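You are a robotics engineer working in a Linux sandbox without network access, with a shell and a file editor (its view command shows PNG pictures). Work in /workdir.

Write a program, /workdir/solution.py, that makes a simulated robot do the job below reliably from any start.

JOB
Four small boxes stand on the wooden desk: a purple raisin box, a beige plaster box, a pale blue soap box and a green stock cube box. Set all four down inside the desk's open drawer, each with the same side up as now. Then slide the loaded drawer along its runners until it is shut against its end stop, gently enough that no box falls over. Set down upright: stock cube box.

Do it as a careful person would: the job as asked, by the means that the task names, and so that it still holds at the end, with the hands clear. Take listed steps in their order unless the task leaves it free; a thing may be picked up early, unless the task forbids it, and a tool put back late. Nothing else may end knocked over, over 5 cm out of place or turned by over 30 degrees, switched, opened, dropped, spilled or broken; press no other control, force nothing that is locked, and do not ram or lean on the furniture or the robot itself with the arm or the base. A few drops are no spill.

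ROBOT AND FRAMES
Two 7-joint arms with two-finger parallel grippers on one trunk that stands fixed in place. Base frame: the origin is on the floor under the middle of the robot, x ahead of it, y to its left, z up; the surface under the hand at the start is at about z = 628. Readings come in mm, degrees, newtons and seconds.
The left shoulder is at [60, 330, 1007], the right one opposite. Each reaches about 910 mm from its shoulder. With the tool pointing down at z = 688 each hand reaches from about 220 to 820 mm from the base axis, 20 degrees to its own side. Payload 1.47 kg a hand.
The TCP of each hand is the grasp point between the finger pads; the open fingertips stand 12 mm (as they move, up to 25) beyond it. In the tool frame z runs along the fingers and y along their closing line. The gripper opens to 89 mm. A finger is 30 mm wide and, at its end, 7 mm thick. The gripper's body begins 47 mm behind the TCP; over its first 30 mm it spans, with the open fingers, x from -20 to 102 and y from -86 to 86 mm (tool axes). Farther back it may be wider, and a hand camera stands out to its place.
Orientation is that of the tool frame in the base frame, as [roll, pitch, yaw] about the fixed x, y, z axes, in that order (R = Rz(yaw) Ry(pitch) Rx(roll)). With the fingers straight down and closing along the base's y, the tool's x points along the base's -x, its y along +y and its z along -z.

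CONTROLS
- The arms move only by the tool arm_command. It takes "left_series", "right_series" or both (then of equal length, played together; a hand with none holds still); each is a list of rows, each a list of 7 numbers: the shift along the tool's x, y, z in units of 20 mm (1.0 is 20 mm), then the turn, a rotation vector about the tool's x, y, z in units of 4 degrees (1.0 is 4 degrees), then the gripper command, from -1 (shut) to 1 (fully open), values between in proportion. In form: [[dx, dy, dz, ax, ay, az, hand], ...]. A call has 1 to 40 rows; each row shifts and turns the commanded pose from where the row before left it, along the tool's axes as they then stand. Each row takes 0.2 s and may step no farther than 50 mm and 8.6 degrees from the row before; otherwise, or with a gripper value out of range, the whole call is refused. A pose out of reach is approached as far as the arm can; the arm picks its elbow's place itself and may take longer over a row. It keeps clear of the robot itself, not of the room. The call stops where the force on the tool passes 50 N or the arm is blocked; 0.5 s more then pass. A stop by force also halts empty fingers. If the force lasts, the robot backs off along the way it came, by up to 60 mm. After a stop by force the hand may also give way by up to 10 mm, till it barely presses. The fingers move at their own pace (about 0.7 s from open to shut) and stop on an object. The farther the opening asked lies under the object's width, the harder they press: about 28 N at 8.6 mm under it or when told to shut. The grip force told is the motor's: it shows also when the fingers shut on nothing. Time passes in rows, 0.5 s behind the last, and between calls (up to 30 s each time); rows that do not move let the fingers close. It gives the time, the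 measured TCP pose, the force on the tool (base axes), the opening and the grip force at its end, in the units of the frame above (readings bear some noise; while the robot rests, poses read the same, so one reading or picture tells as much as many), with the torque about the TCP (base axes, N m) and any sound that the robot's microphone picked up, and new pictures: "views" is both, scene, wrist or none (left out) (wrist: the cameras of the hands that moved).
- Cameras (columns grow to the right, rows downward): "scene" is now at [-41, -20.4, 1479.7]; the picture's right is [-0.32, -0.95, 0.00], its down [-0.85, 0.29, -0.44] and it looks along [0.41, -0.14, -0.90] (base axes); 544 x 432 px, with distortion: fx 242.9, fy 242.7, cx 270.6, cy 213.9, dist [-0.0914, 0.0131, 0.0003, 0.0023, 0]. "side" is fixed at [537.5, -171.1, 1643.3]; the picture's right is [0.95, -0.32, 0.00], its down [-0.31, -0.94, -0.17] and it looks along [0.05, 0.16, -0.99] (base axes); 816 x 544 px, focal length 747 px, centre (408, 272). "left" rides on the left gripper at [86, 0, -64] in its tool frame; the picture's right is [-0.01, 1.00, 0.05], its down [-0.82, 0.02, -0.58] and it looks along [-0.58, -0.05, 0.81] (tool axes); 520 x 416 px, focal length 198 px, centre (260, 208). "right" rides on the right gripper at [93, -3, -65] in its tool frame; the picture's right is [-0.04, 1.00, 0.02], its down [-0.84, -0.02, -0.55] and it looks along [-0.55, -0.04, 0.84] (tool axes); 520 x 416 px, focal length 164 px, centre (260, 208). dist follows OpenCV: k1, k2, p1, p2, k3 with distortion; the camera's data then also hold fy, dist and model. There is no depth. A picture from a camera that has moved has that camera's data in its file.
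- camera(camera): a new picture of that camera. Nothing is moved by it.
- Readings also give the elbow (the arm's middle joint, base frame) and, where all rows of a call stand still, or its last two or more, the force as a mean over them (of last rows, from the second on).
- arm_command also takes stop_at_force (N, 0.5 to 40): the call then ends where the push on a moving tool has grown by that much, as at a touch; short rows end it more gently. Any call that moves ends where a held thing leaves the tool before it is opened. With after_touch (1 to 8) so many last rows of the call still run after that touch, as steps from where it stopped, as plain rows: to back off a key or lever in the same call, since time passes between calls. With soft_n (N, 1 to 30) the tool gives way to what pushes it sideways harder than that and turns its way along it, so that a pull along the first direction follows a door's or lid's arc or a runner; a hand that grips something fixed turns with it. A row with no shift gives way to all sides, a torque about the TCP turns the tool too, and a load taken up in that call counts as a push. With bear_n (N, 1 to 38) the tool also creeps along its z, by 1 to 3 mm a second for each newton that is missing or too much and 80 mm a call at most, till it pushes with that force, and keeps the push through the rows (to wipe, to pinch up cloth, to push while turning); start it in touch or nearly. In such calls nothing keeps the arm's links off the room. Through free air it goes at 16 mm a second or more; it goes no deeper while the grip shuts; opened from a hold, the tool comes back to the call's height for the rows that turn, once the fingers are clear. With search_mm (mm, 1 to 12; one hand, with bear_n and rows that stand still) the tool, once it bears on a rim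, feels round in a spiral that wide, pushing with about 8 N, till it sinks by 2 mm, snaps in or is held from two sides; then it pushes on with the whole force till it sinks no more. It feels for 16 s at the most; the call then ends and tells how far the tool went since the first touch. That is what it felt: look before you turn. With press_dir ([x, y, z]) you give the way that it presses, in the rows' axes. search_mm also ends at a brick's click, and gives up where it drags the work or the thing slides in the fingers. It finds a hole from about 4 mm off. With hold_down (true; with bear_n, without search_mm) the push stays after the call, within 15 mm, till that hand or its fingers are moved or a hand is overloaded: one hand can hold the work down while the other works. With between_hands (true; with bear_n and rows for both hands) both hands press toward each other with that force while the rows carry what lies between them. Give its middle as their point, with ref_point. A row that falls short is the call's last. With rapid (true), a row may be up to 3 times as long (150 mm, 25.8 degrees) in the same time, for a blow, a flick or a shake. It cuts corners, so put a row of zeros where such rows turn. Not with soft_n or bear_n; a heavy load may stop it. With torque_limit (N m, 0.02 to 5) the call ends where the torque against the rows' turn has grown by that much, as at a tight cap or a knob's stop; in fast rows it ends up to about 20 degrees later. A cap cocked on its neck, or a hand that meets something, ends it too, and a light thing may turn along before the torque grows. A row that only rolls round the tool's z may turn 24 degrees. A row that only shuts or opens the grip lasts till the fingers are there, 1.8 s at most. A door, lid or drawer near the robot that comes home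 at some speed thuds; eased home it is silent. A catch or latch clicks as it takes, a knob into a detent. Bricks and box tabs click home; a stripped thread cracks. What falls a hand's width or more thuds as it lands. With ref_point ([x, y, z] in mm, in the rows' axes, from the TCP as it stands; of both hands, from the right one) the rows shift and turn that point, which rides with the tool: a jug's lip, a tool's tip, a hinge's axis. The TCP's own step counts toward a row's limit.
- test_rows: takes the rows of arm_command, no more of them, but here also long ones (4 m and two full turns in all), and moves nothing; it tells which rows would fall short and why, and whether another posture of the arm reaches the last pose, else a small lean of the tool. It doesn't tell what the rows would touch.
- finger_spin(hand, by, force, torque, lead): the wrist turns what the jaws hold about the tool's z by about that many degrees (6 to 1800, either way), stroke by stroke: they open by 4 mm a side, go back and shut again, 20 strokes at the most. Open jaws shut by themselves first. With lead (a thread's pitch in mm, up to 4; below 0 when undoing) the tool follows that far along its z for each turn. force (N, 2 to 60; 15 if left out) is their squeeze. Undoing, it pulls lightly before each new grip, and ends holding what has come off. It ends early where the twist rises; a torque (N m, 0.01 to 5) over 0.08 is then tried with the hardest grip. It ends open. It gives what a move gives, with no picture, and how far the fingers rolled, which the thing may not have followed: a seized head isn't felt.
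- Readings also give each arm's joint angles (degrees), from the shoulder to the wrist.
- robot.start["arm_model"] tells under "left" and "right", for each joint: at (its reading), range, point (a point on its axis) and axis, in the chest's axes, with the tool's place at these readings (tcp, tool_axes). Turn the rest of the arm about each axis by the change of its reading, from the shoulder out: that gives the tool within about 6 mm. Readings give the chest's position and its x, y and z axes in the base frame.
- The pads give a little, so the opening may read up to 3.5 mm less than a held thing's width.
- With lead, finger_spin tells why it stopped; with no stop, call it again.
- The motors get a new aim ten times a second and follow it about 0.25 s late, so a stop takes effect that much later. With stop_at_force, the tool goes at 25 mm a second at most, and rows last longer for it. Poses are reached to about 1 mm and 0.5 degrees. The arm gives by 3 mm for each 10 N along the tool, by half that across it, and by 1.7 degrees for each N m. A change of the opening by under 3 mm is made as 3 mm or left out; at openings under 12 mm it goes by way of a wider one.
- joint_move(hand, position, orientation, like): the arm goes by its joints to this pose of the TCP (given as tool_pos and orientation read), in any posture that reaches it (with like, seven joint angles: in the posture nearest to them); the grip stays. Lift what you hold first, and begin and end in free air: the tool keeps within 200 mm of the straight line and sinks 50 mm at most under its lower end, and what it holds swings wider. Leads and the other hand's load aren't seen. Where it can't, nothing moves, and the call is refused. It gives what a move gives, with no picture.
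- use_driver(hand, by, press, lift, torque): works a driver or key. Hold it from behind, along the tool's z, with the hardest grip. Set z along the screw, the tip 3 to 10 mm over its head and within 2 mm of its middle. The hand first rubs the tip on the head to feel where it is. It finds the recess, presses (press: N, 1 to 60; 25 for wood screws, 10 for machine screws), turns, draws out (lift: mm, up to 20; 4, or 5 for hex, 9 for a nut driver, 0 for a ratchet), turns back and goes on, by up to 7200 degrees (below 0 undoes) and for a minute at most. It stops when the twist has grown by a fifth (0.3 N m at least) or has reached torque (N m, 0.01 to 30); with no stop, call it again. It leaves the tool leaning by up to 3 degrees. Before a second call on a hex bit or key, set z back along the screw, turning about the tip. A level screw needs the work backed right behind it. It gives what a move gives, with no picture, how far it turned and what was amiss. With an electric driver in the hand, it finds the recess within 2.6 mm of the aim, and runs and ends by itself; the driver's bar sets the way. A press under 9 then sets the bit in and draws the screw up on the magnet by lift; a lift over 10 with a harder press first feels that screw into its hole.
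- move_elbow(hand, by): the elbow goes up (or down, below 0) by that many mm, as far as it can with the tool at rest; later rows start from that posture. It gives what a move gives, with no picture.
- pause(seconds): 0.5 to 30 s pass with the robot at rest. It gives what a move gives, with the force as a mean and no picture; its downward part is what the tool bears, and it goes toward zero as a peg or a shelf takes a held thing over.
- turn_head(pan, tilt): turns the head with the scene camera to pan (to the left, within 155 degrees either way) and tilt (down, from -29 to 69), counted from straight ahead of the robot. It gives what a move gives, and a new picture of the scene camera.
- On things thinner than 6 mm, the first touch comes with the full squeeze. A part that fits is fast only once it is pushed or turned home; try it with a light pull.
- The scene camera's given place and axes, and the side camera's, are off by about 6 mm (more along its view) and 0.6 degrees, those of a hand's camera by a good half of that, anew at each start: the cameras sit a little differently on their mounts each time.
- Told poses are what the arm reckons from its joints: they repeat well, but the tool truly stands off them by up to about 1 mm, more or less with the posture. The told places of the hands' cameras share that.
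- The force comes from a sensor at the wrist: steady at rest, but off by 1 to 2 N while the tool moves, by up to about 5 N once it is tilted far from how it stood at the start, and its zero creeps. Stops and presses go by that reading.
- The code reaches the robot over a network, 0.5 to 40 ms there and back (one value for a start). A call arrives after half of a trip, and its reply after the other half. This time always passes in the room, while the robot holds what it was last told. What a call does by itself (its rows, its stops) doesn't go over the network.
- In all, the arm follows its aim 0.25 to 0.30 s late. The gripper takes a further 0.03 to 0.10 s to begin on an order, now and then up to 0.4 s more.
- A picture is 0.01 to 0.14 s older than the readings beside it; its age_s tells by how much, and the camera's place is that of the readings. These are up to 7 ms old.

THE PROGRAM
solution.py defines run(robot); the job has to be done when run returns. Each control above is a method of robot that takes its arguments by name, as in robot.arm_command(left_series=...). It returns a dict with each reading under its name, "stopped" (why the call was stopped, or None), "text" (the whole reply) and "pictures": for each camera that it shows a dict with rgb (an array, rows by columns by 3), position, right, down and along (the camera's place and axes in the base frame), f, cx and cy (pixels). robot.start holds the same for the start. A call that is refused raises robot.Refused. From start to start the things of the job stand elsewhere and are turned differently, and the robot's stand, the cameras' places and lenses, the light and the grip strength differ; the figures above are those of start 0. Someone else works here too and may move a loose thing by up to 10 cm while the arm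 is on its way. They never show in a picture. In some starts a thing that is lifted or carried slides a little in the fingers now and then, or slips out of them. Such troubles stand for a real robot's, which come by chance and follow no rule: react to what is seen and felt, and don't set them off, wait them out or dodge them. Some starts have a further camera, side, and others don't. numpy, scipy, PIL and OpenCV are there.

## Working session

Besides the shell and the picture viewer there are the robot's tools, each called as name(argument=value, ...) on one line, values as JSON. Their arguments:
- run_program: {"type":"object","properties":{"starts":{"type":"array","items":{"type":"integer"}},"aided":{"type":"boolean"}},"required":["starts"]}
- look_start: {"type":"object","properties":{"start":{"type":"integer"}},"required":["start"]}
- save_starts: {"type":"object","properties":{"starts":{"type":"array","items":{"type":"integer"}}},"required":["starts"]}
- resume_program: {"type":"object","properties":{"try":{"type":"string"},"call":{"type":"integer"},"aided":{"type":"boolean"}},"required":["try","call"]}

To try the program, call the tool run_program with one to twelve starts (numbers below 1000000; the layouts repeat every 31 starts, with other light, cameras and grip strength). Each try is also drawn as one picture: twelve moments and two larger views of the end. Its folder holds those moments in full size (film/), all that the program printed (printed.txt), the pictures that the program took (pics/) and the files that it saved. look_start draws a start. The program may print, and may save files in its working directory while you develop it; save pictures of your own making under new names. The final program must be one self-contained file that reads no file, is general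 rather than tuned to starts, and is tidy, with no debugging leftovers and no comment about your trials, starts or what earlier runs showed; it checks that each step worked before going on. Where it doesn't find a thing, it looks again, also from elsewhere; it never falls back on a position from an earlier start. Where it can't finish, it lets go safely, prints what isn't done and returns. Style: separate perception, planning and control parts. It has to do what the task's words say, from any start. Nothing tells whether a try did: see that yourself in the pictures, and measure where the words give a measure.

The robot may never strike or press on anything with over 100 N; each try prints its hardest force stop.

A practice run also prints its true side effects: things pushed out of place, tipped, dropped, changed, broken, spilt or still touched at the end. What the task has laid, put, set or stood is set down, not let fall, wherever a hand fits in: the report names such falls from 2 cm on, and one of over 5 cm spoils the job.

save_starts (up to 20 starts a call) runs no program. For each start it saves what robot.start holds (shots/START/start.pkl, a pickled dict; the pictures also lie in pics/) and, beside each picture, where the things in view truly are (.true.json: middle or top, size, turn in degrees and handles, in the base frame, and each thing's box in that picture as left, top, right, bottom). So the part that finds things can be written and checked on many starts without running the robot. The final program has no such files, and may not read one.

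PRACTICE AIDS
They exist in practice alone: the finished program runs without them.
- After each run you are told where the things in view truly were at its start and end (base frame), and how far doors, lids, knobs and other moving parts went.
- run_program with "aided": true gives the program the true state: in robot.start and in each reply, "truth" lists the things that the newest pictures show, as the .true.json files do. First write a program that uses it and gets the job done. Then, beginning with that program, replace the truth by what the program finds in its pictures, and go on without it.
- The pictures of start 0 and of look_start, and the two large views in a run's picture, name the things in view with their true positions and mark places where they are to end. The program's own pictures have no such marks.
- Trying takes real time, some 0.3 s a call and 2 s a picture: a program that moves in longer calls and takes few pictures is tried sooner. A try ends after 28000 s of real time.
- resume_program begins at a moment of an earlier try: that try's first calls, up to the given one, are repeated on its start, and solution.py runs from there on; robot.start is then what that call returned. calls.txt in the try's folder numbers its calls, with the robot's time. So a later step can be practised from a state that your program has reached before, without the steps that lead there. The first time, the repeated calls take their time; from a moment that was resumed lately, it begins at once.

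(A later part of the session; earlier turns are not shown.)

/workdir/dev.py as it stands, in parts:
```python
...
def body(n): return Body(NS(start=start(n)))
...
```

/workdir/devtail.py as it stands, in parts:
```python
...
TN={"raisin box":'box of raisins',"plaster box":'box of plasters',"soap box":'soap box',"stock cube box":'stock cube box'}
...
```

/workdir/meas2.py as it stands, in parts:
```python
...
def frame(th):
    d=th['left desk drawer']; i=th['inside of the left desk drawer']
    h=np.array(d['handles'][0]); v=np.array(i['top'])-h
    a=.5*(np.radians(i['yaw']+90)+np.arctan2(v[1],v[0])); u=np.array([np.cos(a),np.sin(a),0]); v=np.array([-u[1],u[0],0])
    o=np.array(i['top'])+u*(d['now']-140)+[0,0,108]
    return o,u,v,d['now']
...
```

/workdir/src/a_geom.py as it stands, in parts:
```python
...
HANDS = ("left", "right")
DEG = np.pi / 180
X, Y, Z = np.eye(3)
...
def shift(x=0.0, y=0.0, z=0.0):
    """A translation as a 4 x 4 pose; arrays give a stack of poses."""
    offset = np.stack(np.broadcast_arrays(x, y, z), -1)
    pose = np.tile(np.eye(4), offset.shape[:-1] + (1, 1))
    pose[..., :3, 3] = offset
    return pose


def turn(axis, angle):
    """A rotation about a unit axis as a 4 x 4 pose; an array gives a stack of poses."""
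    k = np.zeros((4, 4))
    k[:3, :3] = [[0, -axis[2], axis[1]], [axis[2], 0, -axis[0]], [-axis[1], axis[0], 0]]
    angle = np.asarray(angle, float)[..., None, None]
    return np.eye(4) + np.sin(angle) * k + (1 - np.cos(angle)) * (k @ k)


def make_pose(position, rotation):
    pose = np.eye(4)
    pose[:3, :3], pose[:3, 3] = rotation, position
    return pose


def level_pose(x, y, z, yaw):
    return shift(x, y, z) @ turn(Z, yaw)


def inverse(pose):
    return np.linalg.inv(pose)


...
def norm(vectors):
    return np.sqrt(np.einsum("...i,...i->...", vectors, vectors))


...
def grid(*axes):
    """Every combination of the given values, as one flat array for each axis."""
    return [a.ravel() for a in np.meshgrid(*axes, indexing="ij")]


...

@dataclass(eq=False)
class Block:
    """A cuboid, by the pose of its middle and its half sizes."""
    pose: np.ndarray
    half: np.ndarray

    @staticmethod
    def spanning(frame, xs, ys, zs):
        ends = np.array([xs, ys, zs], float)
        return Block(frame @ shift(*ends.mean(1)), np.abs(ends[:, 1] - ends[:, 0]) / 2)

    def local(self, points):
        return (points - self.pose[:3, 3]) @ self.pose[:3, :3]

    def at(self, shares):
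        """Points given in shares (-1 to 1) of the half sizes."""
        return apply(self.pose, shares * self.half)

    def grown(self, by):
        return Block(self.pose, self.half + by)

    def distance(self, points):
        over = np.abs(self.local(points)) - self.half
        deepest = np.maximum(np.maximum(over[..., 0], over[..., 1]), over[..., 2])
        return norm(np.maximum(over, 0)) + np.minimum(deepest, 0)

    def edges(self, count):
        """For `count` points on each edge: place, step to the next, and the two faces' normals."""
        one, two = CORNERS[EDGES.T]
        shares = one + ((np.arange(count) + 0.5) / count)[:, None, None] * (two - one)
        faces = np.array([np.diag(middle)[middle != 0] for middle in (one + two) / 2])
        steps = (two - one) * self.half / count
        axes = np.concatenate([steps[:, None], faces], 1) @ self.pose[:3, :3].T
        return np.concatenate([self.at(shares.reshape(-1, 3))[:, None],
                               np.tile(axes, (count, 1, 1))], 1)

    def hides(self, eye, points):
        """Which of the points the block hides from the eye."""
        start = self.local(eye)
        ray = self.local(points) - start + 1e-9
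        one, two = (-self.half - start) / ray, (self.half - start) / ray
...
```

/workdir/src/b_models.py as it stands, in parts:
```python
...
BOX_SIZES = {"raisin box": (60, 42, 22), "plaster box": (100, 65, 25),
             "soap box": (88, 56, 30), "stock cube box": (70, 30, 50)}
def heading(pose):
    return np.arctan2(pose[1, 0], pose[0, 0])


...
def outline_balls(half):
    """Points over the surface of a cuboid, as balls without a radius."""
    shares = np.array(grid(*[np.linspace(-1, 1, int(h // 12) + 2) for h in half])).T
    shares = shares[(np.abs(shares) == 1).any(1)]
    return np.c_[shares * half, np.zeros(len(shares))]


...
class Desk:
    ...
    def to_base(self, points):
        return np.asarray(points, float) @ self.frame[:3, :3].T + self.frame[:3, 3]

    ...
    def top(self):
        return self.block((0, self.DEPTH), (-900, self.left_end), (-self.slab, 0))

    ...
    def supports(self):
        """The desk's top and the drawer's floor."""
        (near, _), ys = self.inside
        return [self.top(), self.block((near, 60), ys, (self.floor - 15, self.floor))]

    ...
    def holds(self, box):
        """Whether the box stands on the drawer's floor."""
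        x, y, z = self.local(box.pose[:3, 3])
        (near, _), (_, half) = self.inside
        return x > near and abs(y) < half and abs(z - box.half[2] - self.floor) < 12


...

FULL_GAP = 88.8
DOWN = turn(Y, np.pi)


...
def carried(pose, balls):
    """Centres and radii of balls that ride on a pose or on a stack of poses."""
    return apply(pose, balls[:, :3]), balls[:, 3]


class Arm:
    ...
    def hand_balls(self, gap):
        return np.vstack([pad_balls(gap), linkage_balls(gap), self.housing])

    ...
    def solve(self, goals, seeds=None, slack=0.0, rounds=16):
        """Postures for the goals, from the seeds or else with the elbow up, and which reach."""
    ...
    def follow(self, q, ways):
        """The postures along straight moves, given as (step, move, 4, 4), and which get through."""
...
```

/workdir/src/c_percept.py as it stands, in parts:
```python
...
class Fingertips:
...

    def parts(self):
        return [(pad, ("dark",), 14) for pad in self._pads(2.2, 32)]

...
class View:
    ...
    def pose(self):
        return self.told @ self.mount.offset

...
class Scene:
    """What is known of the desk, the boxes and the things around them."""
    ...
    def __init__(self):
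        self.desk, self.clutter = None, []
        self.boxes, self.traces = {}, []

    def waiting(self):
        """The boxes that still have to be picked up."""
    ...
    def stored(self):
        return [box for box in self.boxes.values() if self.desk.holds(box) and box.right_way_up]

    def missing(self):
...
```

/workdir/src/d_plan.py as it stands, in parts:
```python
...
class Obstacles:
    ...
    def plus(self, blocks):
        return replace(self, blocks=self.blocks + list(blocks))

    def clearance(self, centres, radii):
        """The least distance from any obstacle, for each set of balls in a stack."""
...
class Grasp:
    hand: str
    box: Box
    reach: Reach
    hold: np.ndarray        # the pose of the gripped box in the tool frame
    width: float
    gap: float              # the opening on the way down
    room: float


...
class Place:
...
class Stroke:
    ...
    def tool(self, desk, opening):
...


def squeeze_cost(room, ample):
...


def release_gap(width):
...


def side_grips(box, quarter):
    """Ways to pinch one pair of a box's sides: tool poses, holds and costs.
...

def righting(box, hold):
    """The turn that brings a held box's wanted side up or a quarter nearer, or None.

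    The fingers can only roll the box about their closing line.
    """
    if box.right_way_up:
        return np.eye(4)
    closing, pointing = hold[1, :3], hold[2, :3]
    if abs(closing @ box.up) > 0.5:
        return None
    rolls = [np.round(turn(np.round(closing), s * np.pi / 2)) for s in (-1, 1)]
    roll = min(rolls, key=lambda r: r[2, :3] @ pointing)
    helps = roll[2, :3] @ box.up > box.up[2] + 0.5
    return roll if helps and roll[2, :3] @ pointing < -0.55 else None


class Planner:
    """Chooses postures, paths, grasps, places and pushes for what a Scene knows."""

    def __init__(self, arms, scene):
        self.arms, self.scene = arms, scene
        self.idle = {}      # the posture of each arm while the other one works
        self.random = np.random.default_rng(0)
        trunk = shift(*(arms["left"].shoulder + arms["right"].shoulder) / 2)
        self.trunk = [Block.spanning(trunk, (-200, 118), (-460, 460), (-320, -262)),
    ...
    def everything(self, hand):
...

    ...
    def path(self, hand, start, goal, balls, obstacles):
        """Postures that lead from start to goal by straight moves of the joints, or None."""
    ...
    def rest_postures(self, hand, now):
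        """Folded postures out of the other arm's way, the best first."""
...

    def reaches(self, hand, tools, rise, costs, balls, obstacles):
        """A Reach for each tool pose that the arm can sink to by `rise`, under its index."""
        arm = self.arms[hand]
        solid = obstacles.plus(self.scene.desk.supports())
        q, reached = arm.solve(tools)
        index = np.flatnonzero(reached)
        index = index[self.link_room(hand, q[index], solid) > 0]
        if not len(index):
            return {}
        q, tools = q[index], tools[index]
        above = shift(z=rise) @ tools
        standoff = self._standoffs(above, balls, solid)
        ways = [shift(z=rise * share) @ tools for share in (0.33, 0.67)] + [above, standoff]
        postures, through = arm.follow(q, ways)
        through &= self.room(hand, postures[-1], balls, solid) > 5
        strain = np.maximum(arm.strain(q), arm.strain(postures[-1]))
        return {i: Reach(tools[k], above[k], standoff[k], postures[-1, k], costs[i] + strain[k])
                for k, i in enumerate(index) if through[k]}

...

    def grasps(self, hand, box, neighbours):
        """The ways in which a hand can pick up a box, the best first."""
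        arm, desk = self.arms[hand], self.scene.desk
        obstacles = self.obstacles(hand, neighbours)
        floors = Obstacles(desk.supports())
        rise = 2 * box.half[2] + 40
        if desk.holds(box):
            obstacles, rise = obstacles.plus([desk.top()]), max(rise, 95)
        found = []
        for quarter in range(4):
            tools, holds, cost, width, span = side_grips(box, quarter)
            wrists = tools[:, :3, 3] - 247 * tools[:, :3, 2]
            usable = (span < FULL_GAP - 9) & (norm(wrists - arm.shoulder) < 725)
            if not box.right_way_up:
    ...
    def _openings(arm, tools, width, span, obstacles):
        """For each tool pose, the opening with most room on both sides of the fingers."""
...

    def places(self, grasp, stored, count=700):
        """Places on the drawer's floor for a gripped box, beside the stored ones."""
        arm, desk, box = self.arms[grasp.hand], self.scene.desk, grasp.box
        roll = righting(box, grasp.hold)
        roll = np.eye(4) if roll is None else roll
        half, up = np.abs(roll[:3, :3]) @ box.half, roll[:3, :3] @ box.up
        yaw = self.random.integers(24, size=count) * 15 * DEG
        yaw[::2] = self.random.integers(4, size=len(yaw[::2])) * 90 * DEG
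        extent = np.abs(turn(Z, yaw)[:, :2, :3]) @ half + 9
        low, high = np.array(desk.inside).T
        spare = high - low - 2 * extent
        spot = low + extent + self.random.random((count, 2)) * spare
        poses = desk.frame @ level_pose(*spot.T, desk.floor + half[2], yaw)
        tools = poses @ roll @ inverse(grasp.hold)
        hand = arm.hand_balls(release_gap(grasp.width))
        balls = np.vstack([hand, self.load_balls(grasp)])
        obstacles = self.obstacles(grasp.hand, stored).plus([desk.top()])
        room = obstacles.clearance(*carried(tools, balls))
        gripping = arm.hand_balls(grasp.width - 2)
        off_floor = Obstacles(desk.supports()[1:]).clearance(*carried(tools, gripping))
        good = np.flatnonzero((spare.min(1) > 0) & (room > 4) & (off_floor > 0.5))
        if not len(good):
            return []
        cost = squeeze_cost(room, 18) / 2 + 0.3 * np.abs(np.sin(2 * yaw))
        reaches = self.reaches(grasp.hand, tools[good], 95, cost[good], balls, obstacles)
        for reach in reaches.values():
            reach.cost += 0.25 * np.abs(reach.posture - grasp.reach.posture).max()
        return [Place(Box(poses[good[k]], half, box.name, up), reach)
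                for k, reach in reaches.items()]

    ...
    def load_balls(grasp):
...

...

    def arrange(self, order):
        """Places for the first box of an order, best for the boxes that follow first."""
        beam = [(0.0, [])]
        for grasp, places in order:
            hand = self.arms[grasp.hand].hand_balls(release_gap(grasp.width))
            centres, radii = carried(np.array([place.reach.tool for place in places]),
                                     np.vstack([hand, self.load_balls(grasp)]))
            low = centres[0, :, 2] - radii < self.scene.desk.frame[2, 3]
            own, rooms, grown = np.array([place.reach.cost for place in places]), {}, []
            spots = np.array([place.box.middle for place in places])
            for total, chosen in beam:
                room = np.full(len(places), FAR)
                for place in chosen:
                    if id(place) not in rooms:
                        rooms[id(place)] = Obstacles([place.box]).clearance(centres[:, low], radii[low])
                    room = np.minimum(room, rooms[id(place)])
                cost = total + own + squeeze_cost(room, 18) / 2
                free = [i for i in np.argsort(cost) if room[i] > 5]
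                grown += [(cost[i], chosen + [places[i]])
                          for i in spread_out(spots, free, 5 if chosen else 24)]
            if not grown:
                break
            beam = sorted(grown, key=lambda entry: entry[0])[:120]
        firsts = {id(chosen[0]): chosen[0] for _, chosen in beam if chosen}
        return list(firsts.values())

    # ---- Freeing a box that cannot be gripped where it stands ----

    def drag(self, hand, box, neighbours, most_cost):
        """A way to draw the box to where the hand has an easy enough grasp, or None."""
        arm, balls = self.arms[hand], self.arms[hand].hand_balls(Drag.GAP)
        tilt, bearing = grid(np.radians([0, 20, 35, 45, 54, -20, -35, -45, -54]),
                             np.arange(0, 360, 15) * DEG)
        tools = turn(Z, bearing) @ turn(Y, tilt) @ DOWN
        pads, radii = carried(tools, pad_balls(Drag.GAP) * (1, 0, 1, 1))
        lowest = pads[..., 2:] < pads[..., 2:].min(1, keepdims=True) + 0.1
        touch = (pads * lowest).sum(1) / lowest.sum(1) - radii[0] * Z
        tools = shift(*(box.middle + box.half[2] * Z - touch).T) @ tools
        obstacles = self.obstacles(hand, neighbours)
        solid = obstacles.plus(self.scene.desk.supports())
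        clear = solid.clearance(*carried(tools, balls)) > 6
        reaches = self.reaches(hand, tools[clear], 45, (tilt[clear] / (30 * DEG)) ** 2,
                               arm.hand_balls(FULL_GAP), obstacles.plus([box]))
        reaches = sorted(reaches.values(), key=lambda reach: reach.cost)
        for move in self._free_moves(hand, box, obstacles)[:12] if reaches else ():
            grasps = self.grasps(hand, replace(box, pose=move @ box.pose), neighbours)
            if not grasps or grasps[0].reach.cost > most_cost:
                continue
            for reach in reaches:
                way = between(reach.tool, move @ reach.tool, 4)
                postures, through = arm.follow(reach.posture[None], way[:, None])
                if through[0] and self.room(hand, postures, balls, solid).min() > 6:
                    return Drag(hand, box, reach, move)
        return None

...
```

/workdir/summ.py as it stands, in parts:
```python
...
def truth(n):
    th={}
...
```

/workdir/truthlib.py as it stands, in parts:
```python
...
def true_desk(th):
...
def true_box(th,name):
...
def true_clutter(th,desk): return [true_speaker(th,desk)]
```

View /workdir/v/a.png

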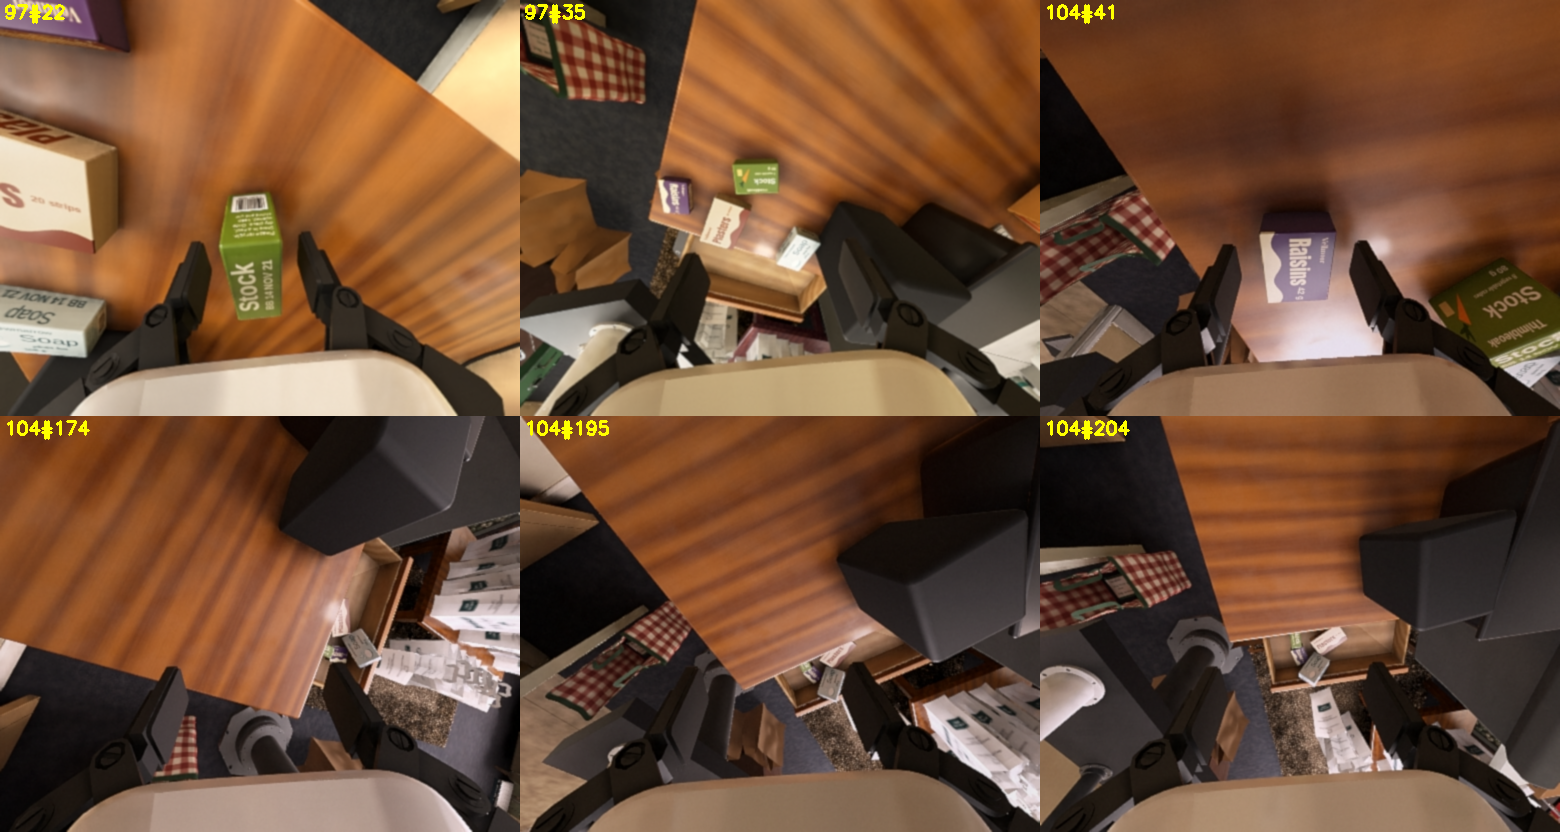

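```bash
cd /workdir && rm -rf src_bak2 && cp -r src src_bak2 && python - <<'E'
p='/workdir/src/b_models.py'; s=open(p).read()
a=s.index('@dataclass(eq=False)\nclass Box'); b=s.index('    def parts(self):\n        """The blocks to trace')
s=s[:a]+'''@dataclass(eq=False)
class Box(Block):
    """A box, with its steepest axis as z. `up` is the side that has to end on top."""
    name: str = ""
    up: np.ndarray = field(default_factory=Z.copy)
    askew: bool = False     # it leans or lies on something

    @property
    def middle(self):
        return self.pose[:3, 3]

    @property
    def rolls_needed(self):
        """The quarter turns, each about the fingers' closing line, that bring it right side up."""
        if abs(self.up[2]) > 0.5:
            return 0 if self.up[2] > 0 else 2
        return 1 if 2 * self.half @ np.abs(np.cross(self.up, Z)) < WIDEST_GRIP else 2

    def recast(self, roll):
        """The same box in the same place, with its axes named as they are after a roll."""
        axes = np.round(roll[:3, :3])
        return replace(self, pose=self.pose @ roll.T, half=np.abs(axes) @ self.half, up=axes @ self.up)

    @property
    def measures(self):
        """The middle of its foot, its heading, pitch and roll, and its half sizes."""
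        x, y, z = self.pose[2, :3]
        return np.r_[self.at(-Z)[0], heading(self.pose), -np.arcsin(x), np.arctan2(y, z), self.half]

    @measures.setter
    def measures(self, values):
        self.half = values[6:]
        self.pose = (level_pose(*values[:4]) @ turn(Y, values[4]) @ turn(X, values[5])
                     @ shift(z=self.half[2]))

    def expected(self):
        """What the measures are taken to be before any picture, and how nearly."""
        half = np.sort(BOX_SIZES[self.name])[np.argsort(np.argsort(self.half))] / 2
        leaning = np.full(2, 0.3 if self.askew else 1e-5)
        return (np.r_[self.measures[:4], self.measures[4:6] * self.askew, half],
                np.r_[20, 20, 20, 0.3, leaning, 0.02 * half])

'''+s[b:]
s=s.replace('''        """Whether the box stands on the drawer's floor."""
        x, y, z = self.local(box.pose[:3, 3])
        (near, _), (_, half) = self.inside
        return x > near and abs(y) < half and abs(z - box.half[2] - self.floor) < 12''','''        """Whether the box is in the drawer."""
        x, y, z = self.local(box.middle)
        return x > self.face and abs(y) < self.wall_half and z < 0''')
s=s.replace("FULL_GAP = 88.8\n","FULL_GAP = 88.8\nWIDEST_GRIP = 80.0\n")
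open(p,'w').write(s)

p='/workdir/src/a_geom.py'; s=open(p).read()
s=s.replace('''== 2])
''','''== 2])
ROLLS = [make_pose(0, np.round(axes)) for axes in Rotation.create_group("O").as_matrix()]
''',1)
open(p,'w').write(s)

p='/workdir/src/d_plan.py'; s=open(p).read()
s=s.replace('''    hold: np.ndarray        # the pose of the gripped box in the tool frame
''','''    load: Box               # the gripped box in the tool frame, with the z that it is set down with
''')
a=s.index('def righting'); b=s.index('class Planner')
s=s[:a]+'''def grip_families(box, rolling):
    """The box as it will be set down, with what side_grips gives, for each pair of its sides.

    With `rolling`, it is set down a quarter turn nearer to right side up.
    """
    for quarter, angle in itertools.product(range(4), (-90, 90) if rolling else (0,)):
        rolled = box.recast(turn((Y, X)[quarter % 2], angle * DEG))
        if not rolling or rolled.rolls_needed < box.rolls_needed:
            flatter = min(box, rolled, key=lambda b: b.half[2])
            tools, holds, *rest = side_grips(flatter, quarter)
            yield rolled, tools, holds @ inverse(flatter.pose) @ rolled.pose, *rest


'''+s[b:]
a=s.index('    def reaches('); b=s.index('    @staticmethod\n    def _standoffs')
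t=s[a:b].replace("shift(z=rise) @ tools","shift(*rise) @ tools").replace("shift(z=rise * share)","shift(*rise * share)").replace("sink to by `rise`","sink to along `rise`")
s=s[:a]+t+s[b:]
s=s.replace("tools[clear], 45, (tilt","tools[clear], 45 * Z, (tilt")
a=s.index('    def grasps('); b=s.index('    @staticmethod\n    def _openings')
s=s[:a]+'''    def grasps(self, hand, box, neighbours, rolling=None):
        """The ways in which a hand can pick up a box, the best first."""
        arm, desk = self.arms[hand], self.scene.desk
        obstacles, floors = self.obstacles(hand, neighbours), Obstacles(desk.supports())
        height = 2 * box.half[2] + 40
        if desk.holds(box) or box.askew:
            obstacles, height = obstacles.plus(desk.supports()[:1 + box.askew]), max(height, 95)
        found = []
        for rolled, tools, holds, cost, width, span in grip_families(
                box, box.rolls_needed if rolling is None else rolling):
            wrists = tools[:, :3, 3] - 247 * tools[:, :3, 2]
            usable = (span < WIDEST_GRIP) & (norm(wrists - arm.shoulder) < 725)
            centres, radii = carried(inverse(holds), arm.housing)
            usable &= (centres[..., 2] - radii).min(1) + rolled.half[2] > 6
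            usable[usable] = floors.clearance(*carried(tools[usable], arm.housing)) > 6
            order = np.flatnonzero(usable)[np.argsort(cost[usable], kind="stable")]
            closing = tools[0, :3, 1]
            rise = Z - closing[2] * closing
            for part in np.split(order, range(180, len(order), 180)):
                if not len(part) or (found and cost[part[0]] > found[0].reach.cost + 1):
                    break
                gaps, room = self._openings(arm, tools[part], width, span[part], obstacles)
                part, gaps, room = part[room > 1], gaps[room > 1], room[room > 1]
                if not len(part):
                    continue
                reaches = self.reaches(hand, tools[part], height * rise / norm(rise),
                                       cost[part] + squeeze_cost(room, 9),
                                       arm.hand_balls(FULL_GAP), obstacles.plus([box]))
                found += [Grasp(hand, box, reach, replace(rolled, pose=holds[part[k]], askew=False),
                                width, gaps[k], room[k]) for k, reach in reaches.items()]
                found.sort(key=lambda grasp: grasp.reach.cost)
        return found

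'''+s[b:]
a=s.index('    def places('); b=s.index('    def arrange')
s=s[:a]+'''    def places(self, grasp, in_drawer=True, count=700):
        """Free places for a gripped box, on the drawer's floor or on the desk's top."""
        arm, desk, load = self.arms[grasp.hand], self.scene.desk, grasp.load
        area = desk.inside if in_drawer else ((10, 300), (-20, desk.left_end - 10))
        surface, *others = desk.supports()[::-1 if in_drawer else 1]
        yaw = self.random.integers(24, size=count) * 15 * DEG
        yaw[::2] = self.random.integers(4, size=len(yaw[::2])) * 90 * DEG
        extent = np.abs(turn(Z, yaw)[:, :2, :3]) @ load.half + 9
        low, high = np.array(area).T
        spare = high - low - 2 * extent
        spot = low + extent + self.random.random((count, 2)) * spare
        poses = desk.frame @ level_pose(*spot.T, desk.floor * in_drawer + load.half[2], yaw)
        tools = poses @ inverse(load.pose)
        balls = self.laden_balls(grasp, release_gap(grasp.width))
        beside = [box for box in self.scene.neighbours(grasp.box) if desk.holds(box) == in_drawer]
        obstacles = self.obstacles(grasp.hand, beside).plus(others)
        room = obstacles.clearance(*carried(tools, balls))
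        off_surface = Obstacles([surface]).clearance(*carried(tools, arm.hand_balls(grasp.width - 2)))
        good = np.flatnonzero((spare.min(1) > 0) & (room > 4) & (off_surface > 0.5))
        if not len(good):
            return []
        cost = squeeze_cost(room, 18) / 2 + 0.3 * np.abs(np.sin(2 * yaw))
        reaches = self.reaches(grasp.hand, tools[good], 95 * Z, cost[good], balls, obstacles)
        for reach in reaches.values():
            reach.cost += 0.25 * np.abs(reach.posture - grasp.reach.posture).max()
        return [Place(replace(load, pose=poses[good[k]]), reach) for k, reach in reaches.items()]

    def laden_balls(self, grasp, gap):
        """A hand together with the box that it grips."""
        load = np.column_stack(carried(grasp.load.pose, outline_balls(grasp.load.half)))
        return np.vstack([self.arms[grasp.hand].hand_balls(gap), load])

    def pick_order(self, hands, last_hand):
        """Grasps for as many of the waiting boxes as can be stored, with their possible places.

        The easiest box goes first, which makes room for the fingers at its neighbours.
        """
        standing, order, options = list(self.scene.boxes.values()), [], {}
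        waiting = [box for box in self.scene.waiting() if box.rolls_needed < 2]
        while waiting:
            for box in waiting:
                if box not in options:
                    near = [b for b in standing if b is not box]
                    options[box] = [g for hand in hands for g in self.grasps(hand, box, near)]
            ranked = sorted((g for box in waiting for g in options[box]),
                            key=lambda g: g.reach.cost + 1.0 * (g.hand != last_hand))
            choice = self._first_with_places(ranked)
            if choice is None:
                break
            order.append(choice)
            taken, last_hand = choice[0].box, choice[0].hand
            waiting.remove(taken)
            standing.remove(taken)
            options = {box: options[box] for box in waiting if taken.distance(box.middle) > 170}
        return order

    def _first_with_places(self, grasps, in_drawer=True):
        """The first grasp that leaves a good choice of places, else the one that leaves most."""
        tried, best = [], None
        for grasp in grasps:
            if any(g.box is grasp.box and g.hand == grasp.hand
                   and (np.abs(g.load.pose - grasp.load.pose) < (0.1, 0.1, 0.1, 15)).all()
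                   for g in tried):
                continue
            tried.append(grasp)
            places = self.places(grasp, in_drawer)
            if places and (best is None or len(places) > 2 * len(best[1])):
                best = grasp, places
            if len(places) >= 30 or len(tried) >= (8 if best else 30):
                break
        return best

'''+s[b:]
s=s.replace('''            hand = self.arms[grasp.hand].hand_balls(release_gap(grasp.width))
            centres, radii = carried(np.array([place.reach.tool for place in places]),
                                     np.vstack([hand, self.load_balls(grasp)]))''','''            centres, radii = carried(np.array([place.reach.tool for place in places]),
                                     self.laden_balls(grasp, release_gap(grasp.width)))''')
s=s.replace('''    # ---- Freeing a box that cannot be gripped where it stands ----
''','''    def carry(self, grasp, now, tool, place):
        """Tool poses that take a gripped box, level and low, to above its place, or None."""
        hand, arm, desk, load = grasp.hand, self.arms[grasp.hand], self.scene.desk, grasp.load
        start, end = inverse(desk.frame) @ [tool @ load.pose, place.box.pose]
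        if start[2, 2] < np.cos(15 * DEG):
            return None
        swing = heading(end @ inverse(start))
        lift, x, y, turned, swing = grid(
            (desk.floor + 20, 20, 45, 68, 100), (-70, 35, start[0, 3]),
            np.r_[np.linspace(start[1, 3], end[1, 3], 3), 90], (0, 0.5, 1),
            (swing, swing - np.copysign(2 * np.pi, swing)))
        z, yaw = lift + load.half[2], heading(start)
        stops = np.array([np.broadcast_arrays(*stop, z)[:4] for stop in (
            (*start[:3, 3], yaw), (*start[:2, 3], z, yaw), (x, y, z, yaw + turned * swing),
            (*end[:2, 3], z, yaw + swing), (*end[:3, 3], yaw + swing))])
        steps = np.concatenate([np.linspace(a, b, n + 1)[1:]
                                for a, b, n in zip(stops, stops[1:], (1, 18, 18, 3))]).swapaxes(0, 1)
        tools = desk.frame @ level_pose(*steps) @ inverse(load.pose)
        level = steps[:, :-3]
        strides = np.maximum(np.hypot(*np.diff(level[:2], axis=1)), 120 * np.abs(np.diff(level[3], axis=0)))
        cost = (strides * (40 + self._fall(load, np.stack(level[:3, 1:], -1)))).sum(0)
        gone = np.pad(strides.cumsum(0), ((1, 0), (0, 0)))
        balls, obstacles = self.laden_balls(grasp, grasp.width), self.everything(hand)
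        beside = self.obstacles(hand, self.scene.boxes.values()).plus(self.mounts)
        ends = beside.clearance(*carried(np.array([tool, place.reach.tool]), balls))
        needed = np.minimum(ends[0] + 0.04 * gone, ends[1] + 0.04 * (gone[-1] - gone)) - 2.5
        for part in np.array_split(np.argsort(cost), 12):
            postures, through = arm.follow(np.tile(now, (len(part), 1)), tools[:, part])
            part, postures = part[through], postures[:-3, through]
            clear = (self.room(hand, postures, balls, obstacles) > np.minimum(needed[:, part], 12)).all(0)
            if clear.any():
                return tools[:-3, part[clear][0]]
        return None

    def _fall(self, load, middles):
        """How bad a fall of the load would be from these places, which are in the desk frame."""
        desk, (x, y, z) = self.scene.desk, np.moveaxis(middles, -1, 0)
        (near, _), (_, half) = desk.inside
        over_top = (x > 15) & (y < desk.left_end - 15)
        over_floor = (x > near + 20) & (np.abs(y) < half - 20)
        fall = z - load.half[2] - np.select([over_top, over_floor], [0, desk.floor], -700)
        for box in self.scene.boxes.values():
            beneath = desk.to_base(middles) * (1, 1, 0) + box.middle * Z
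            fall += 150 * (box.distance(beneath) < load.half[:2].mean())
        return np.maximum(fall, 0)

    # ---- Preparing a box that cannot be stored as it stands ----

    def regrasp(self, hands, box):
        """A grasp and places on the desk that bring a box a step nearer to being stored, or None."""
        neighbours = self.scene.neighbours(box)
        for rolling in (True, False):
            grasps = [g for hand in hands for g in self.grasps(hand, box, neighbours, rolling)]
            choice = self._first_with_places(sorted(grasps, key=lambda g: g.reach.cost), False)
            if choice is None:
                continue
            grasp, places = choice
            rated = []
            for place in sorted(places[:40], key=lambda place: place.reach.cost)[:16]:
                onward = self.grasps(grasp.hand, place.box, neighbours)
                if onward:
                    rated.append((place.reach.cost + onward[0].reach.cost, len(rated), place))
            if rated:
                return grasp, [place for *_, place in sorted(rated)]
        return None
''')
s=s.replace('''    def drag(self, hand, box, neighbours, most_cost):''','''    def drag(self, hand, box, most_cost):''').replace('''        obstacles = self.obstacles(hand, neighbours)
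        solid = obstacles.plus(self.scene.desk.supports())
        clear =''','''        neighbours = self.scene.neighbours(box)
        obstacles = self.obstacles(hand, neighbours)
        solid = obstacles.plus(self.scene.desk.supports())
        clear =''')
open(p,'w').write(s)
E
cat > tplan.py <<'E'
from dev import *
def mk(n):
    th=truth(n); B=body(n); desk=true_desk(th)
    sc=Scene(); sc.desk=desk; sc.boxes={k:true_box(th,k) for k in TN}; sc.clutter=[c.grown(2) for c in true_clutter(th,desk)]
    P=Planner(B.arms,sc); arms=B.arms; P.idle={h:arms[h].rest for h in HANDS}; hands=[]
    for h in HANDS:
        for q in P.rest_postures(h,P.idle[h]):
            if P.room(h,P.idle[h][None],arms[h].hand_balls(89),P.everything(h))[0]>0 and P.path(h,P.idle[h],q,arms[h].hand_balls(89),P.everything(h)): P.idle[h]=q; hands.append(h); break
    return P,sc,arms,hands
def desc(g): return f"{g.box.name[:3]} {g.hand[0]} c{g.reach.cost:.0f} t{np.degrees(np.arccos(-g.reach.tool[2,2].clip(-1,1))):.0f}"
if __name__=='__main__':
  for n in (map(int,sys.argv[1:]) if sys.argv[1:] else range(31)):
    P,sc,arms,hands=mk(n); o=f'{n:2d} '; h=None; tc=0
    while sc.waiting():
        order=P.pick_order(hands,h)
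        if not order: o+=' NONE'; break
        g=order[0][0]; p=P.arrange(order)[0]; h=g.hand; del sc.boxes[g.box.name]
        q=arms[h].solve(g.reach.tool[None],g.reach.posture,slack=4*DEG)[0][0]; t0=time.time()
        w=P.carry(g,q,g.reach.tool,p); tc=max(tc,time.time()-t0)
        o+='| '+desc(g)+(' NOCARRY ' if w is None else ' L%.0f F%.0f '%(sc.desk.local((w[0]@g.load.pose)[:3,3])[2]-g.load.half[2],P._fall(g.load,sc.desk.local((w@g.load.pose)[:,:3,3])).max()))
        sc.boxes[p.box.name]=p.box; sc.set_down.add(p.box.name)
    print(o,'%.1fs'%tc)
E
python - <<'E'
p='/workdir/src/c_percept.py'; s=open(p).read()
s=s.replace('''        return [box for box in self.boxes.values() if self.desk.holds(box) and box.right_way_up]
''','''        return [box for box in self.boxes.values() if box.name in self.set_down
                and self.desk.holds(box) and not box.rolls_needed and not box.askew]

    def neighbours(self, box):
        return [b for b in self.boxes.values() if b is not box]
''').replace("        self.boxes, self.traces = {}, []\n","        self.boxes, self.traces = {}, []\n        self.set_down = set()   # the boxes that were last let go on a surface, and did not fall\n")
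open(p,'w').write(s)
E
time python tplan.py
```

```text
 0 | sto l c1 t14 L45 F195 | rai l c0 t0 L20 F128 | soa l c1 t14 L20 F128 | pla r c6 t22 NOCARRY  1.1s
 1 | sto l c0 t0 L45 F153 | rai l c0 t0 L20 F278 | pla l c0 t7 NOCARRY | soa l c2 t21 L20 F128  1.0s
 2 | rai l c0 t0 L20 F128 | sto l c0 t7 L20 F278 | pla l c1 t21 L68 F476 | soa l c1 t14 L20 F128  0.6s
 3 | rai r c0 t0 L20 F128 | soa r c0 t0 L20 F128 | sto r c0 t0 L20 F128 | pla r c0 t14 L20 F128  0.2s
 4 | rai l c0 t0 L45 F303 | pla l c0 t0 L45 F303 | sto l c0 t0 L20 F128 | soa l c1 t14 L20 F128  0.2s
 5 | pla r c0 t0 L20 F128 | rai r c0 t0 L45 F153 | soa r c0 t7 L20 F278 | sto r c2 t36 L20 F128  0.4s
 6 | sto r c0 t0 L20 F128 | soa r c0 t0 L20 F128 | rai r c0 t0 L20 F278 | pla r c0 t14 L20 F278  0.3s
 7 | rai l c0 t0 L20 F128 | sto l c0 t0 L20 F278 | pla l c0 t0 L45 F153 | soa l c5 t0 L20 F128  0.5s
 8 | pla r c0 t7 L20 F128 | soa r c3 t21 L20 F128 | sto r c6 t45 NOCARRY | rai r c7 t37 NOCARRY  0.9s
 9 | rai r c0 t0 L20 F128 | sto r c0 t0 L20 F278 | soa r c0 t0 L68 F326 | pla r c1 t21 L20 F128  0.6s
10 | pla l c0 t0 L20 F128 | soa l c0 t7 L20 F128 | sto l c0 t14 L20 F128 | rai l c3 t36 L20 F128  0.4s
11 | rai l c0 t0 L68 F218 | sto l c0 t0 L45 F303 | soa l c6 t7 L20 F278 | pla l c0 t0 L20 F128  0.3s
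12 | rai l c0 t0 L45 F303 | soa l c0 t7 L20 F128 | sto l c2 t36 L20 F128 | pla l c3 t45 L20 F428  0.9s
13 | pla l c0 t7 L20 F128 | soa l c0 t14 L20 F128 | sto l c2 t7 L20 F278 | rai l c12 t46 L45 F153  0.4s
14 | rai l c0 t0 L20 F128 | sto l c0 t14 L20 F128 | soa l c2 t21 L20 F128 | pla l c8 t45 L20 F278  0.3s
15 | rai l c0 t0 L20 F128 | sto l c0 t0 L20 F128 | pla l c0 t0 L20 F128 | soa l c1 t14 L20 F128  0.3s
16 | rai l c0 t0 L20 F128 | pla l c0 t7 L20 F128 | soa l c1 t14 L20 F128 | sto l c3 t36 L20 F128  0.3s
17 | rai l c0 t0 L45 F195 | pla l c0 t0 L20 F128 | sto l c0 t0 L45 F153 | soa l c1 t14 L20 F128  0.3s
18 | pla r c0 t0 L20 F128 | soa r c0 t7 L20 F128 | sto r c1 t28 L20 F128 | rai l c1 t21 L20 F278  0.3s
19 | rai r c0 t0 L20 F128 | sto r c0 t0 L20 F128 | soa r c1 t21 L20 F128 | pla l c0 t14 L20 F128  0.3s
20 | rai l c0 t0 L20 F128 | sto l c0 t0 L20 F128 | soa l c1 t21 L20 F128 | pla r c5 t16 NOCARRY  1.0s
21 | sto r c0 t14 L45 F153 | rai r c3 t45 L45 F195 | pla r c3 t36 L45 F303 | soa r c5 t28 L20 F128  0.3s
22 | sto l c0 t0 L45 F153 | pla l c0 t0 L20 F128 | rai l c0 t0 NOCARRY | soa l c1 t14 L20 F428  1.0s
23 | sto l c0 t0 L20 F128 | pla l c0 t0 L20 F128 | soa r c1 t14 L20 F128 | rai l c1 t7 L100 F508  0.8s
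24 | rai l c0 t0 L20 F128 | sto l c1 t28 L45 F153 | pla r c3 t36 L20 F128 | soa r c13 t36 L20 F128  0.4s
25 | rai l c0 t0 L45 F303 | sto l c0 t0 L45 F303 | pla l c0 t0 L20 F128 | soa l c6 t29 NOCARRY  0.9s
26 | rai l c0 t0 L20 F128 | sto l c0 t0 L20 F278 | soa l c0 t0 L20 F128  NONE 0.4s
27 | sto l c0 t0 L20 F128 | soa l c0 t0 L20 F128 | rai l c1 t28 L20 F128 | pla l c7 t29 NOCARRY  1.0s
28 | soa r c0 t0 L20 F128 | pla r c0 t0 L20 F128 | sto r c1 t28 L45 F153 | rai r c1 t21 L20 F128  0.3s
29 | rai l c0 t0 L20 F128 | pla l c0 t0 L45 F153 | sto l c0 t0 L45 F303 | soa l c5 t28 L20 F128  0.4s
30 | rai r c0 t0 L20 F128 | sto r c0 t14 L45 F303 | soa r c1 t14 L20 F128  NONE 0.4s
real	4m21.343s
user	4m21.278s
sys	0m0.188s
```

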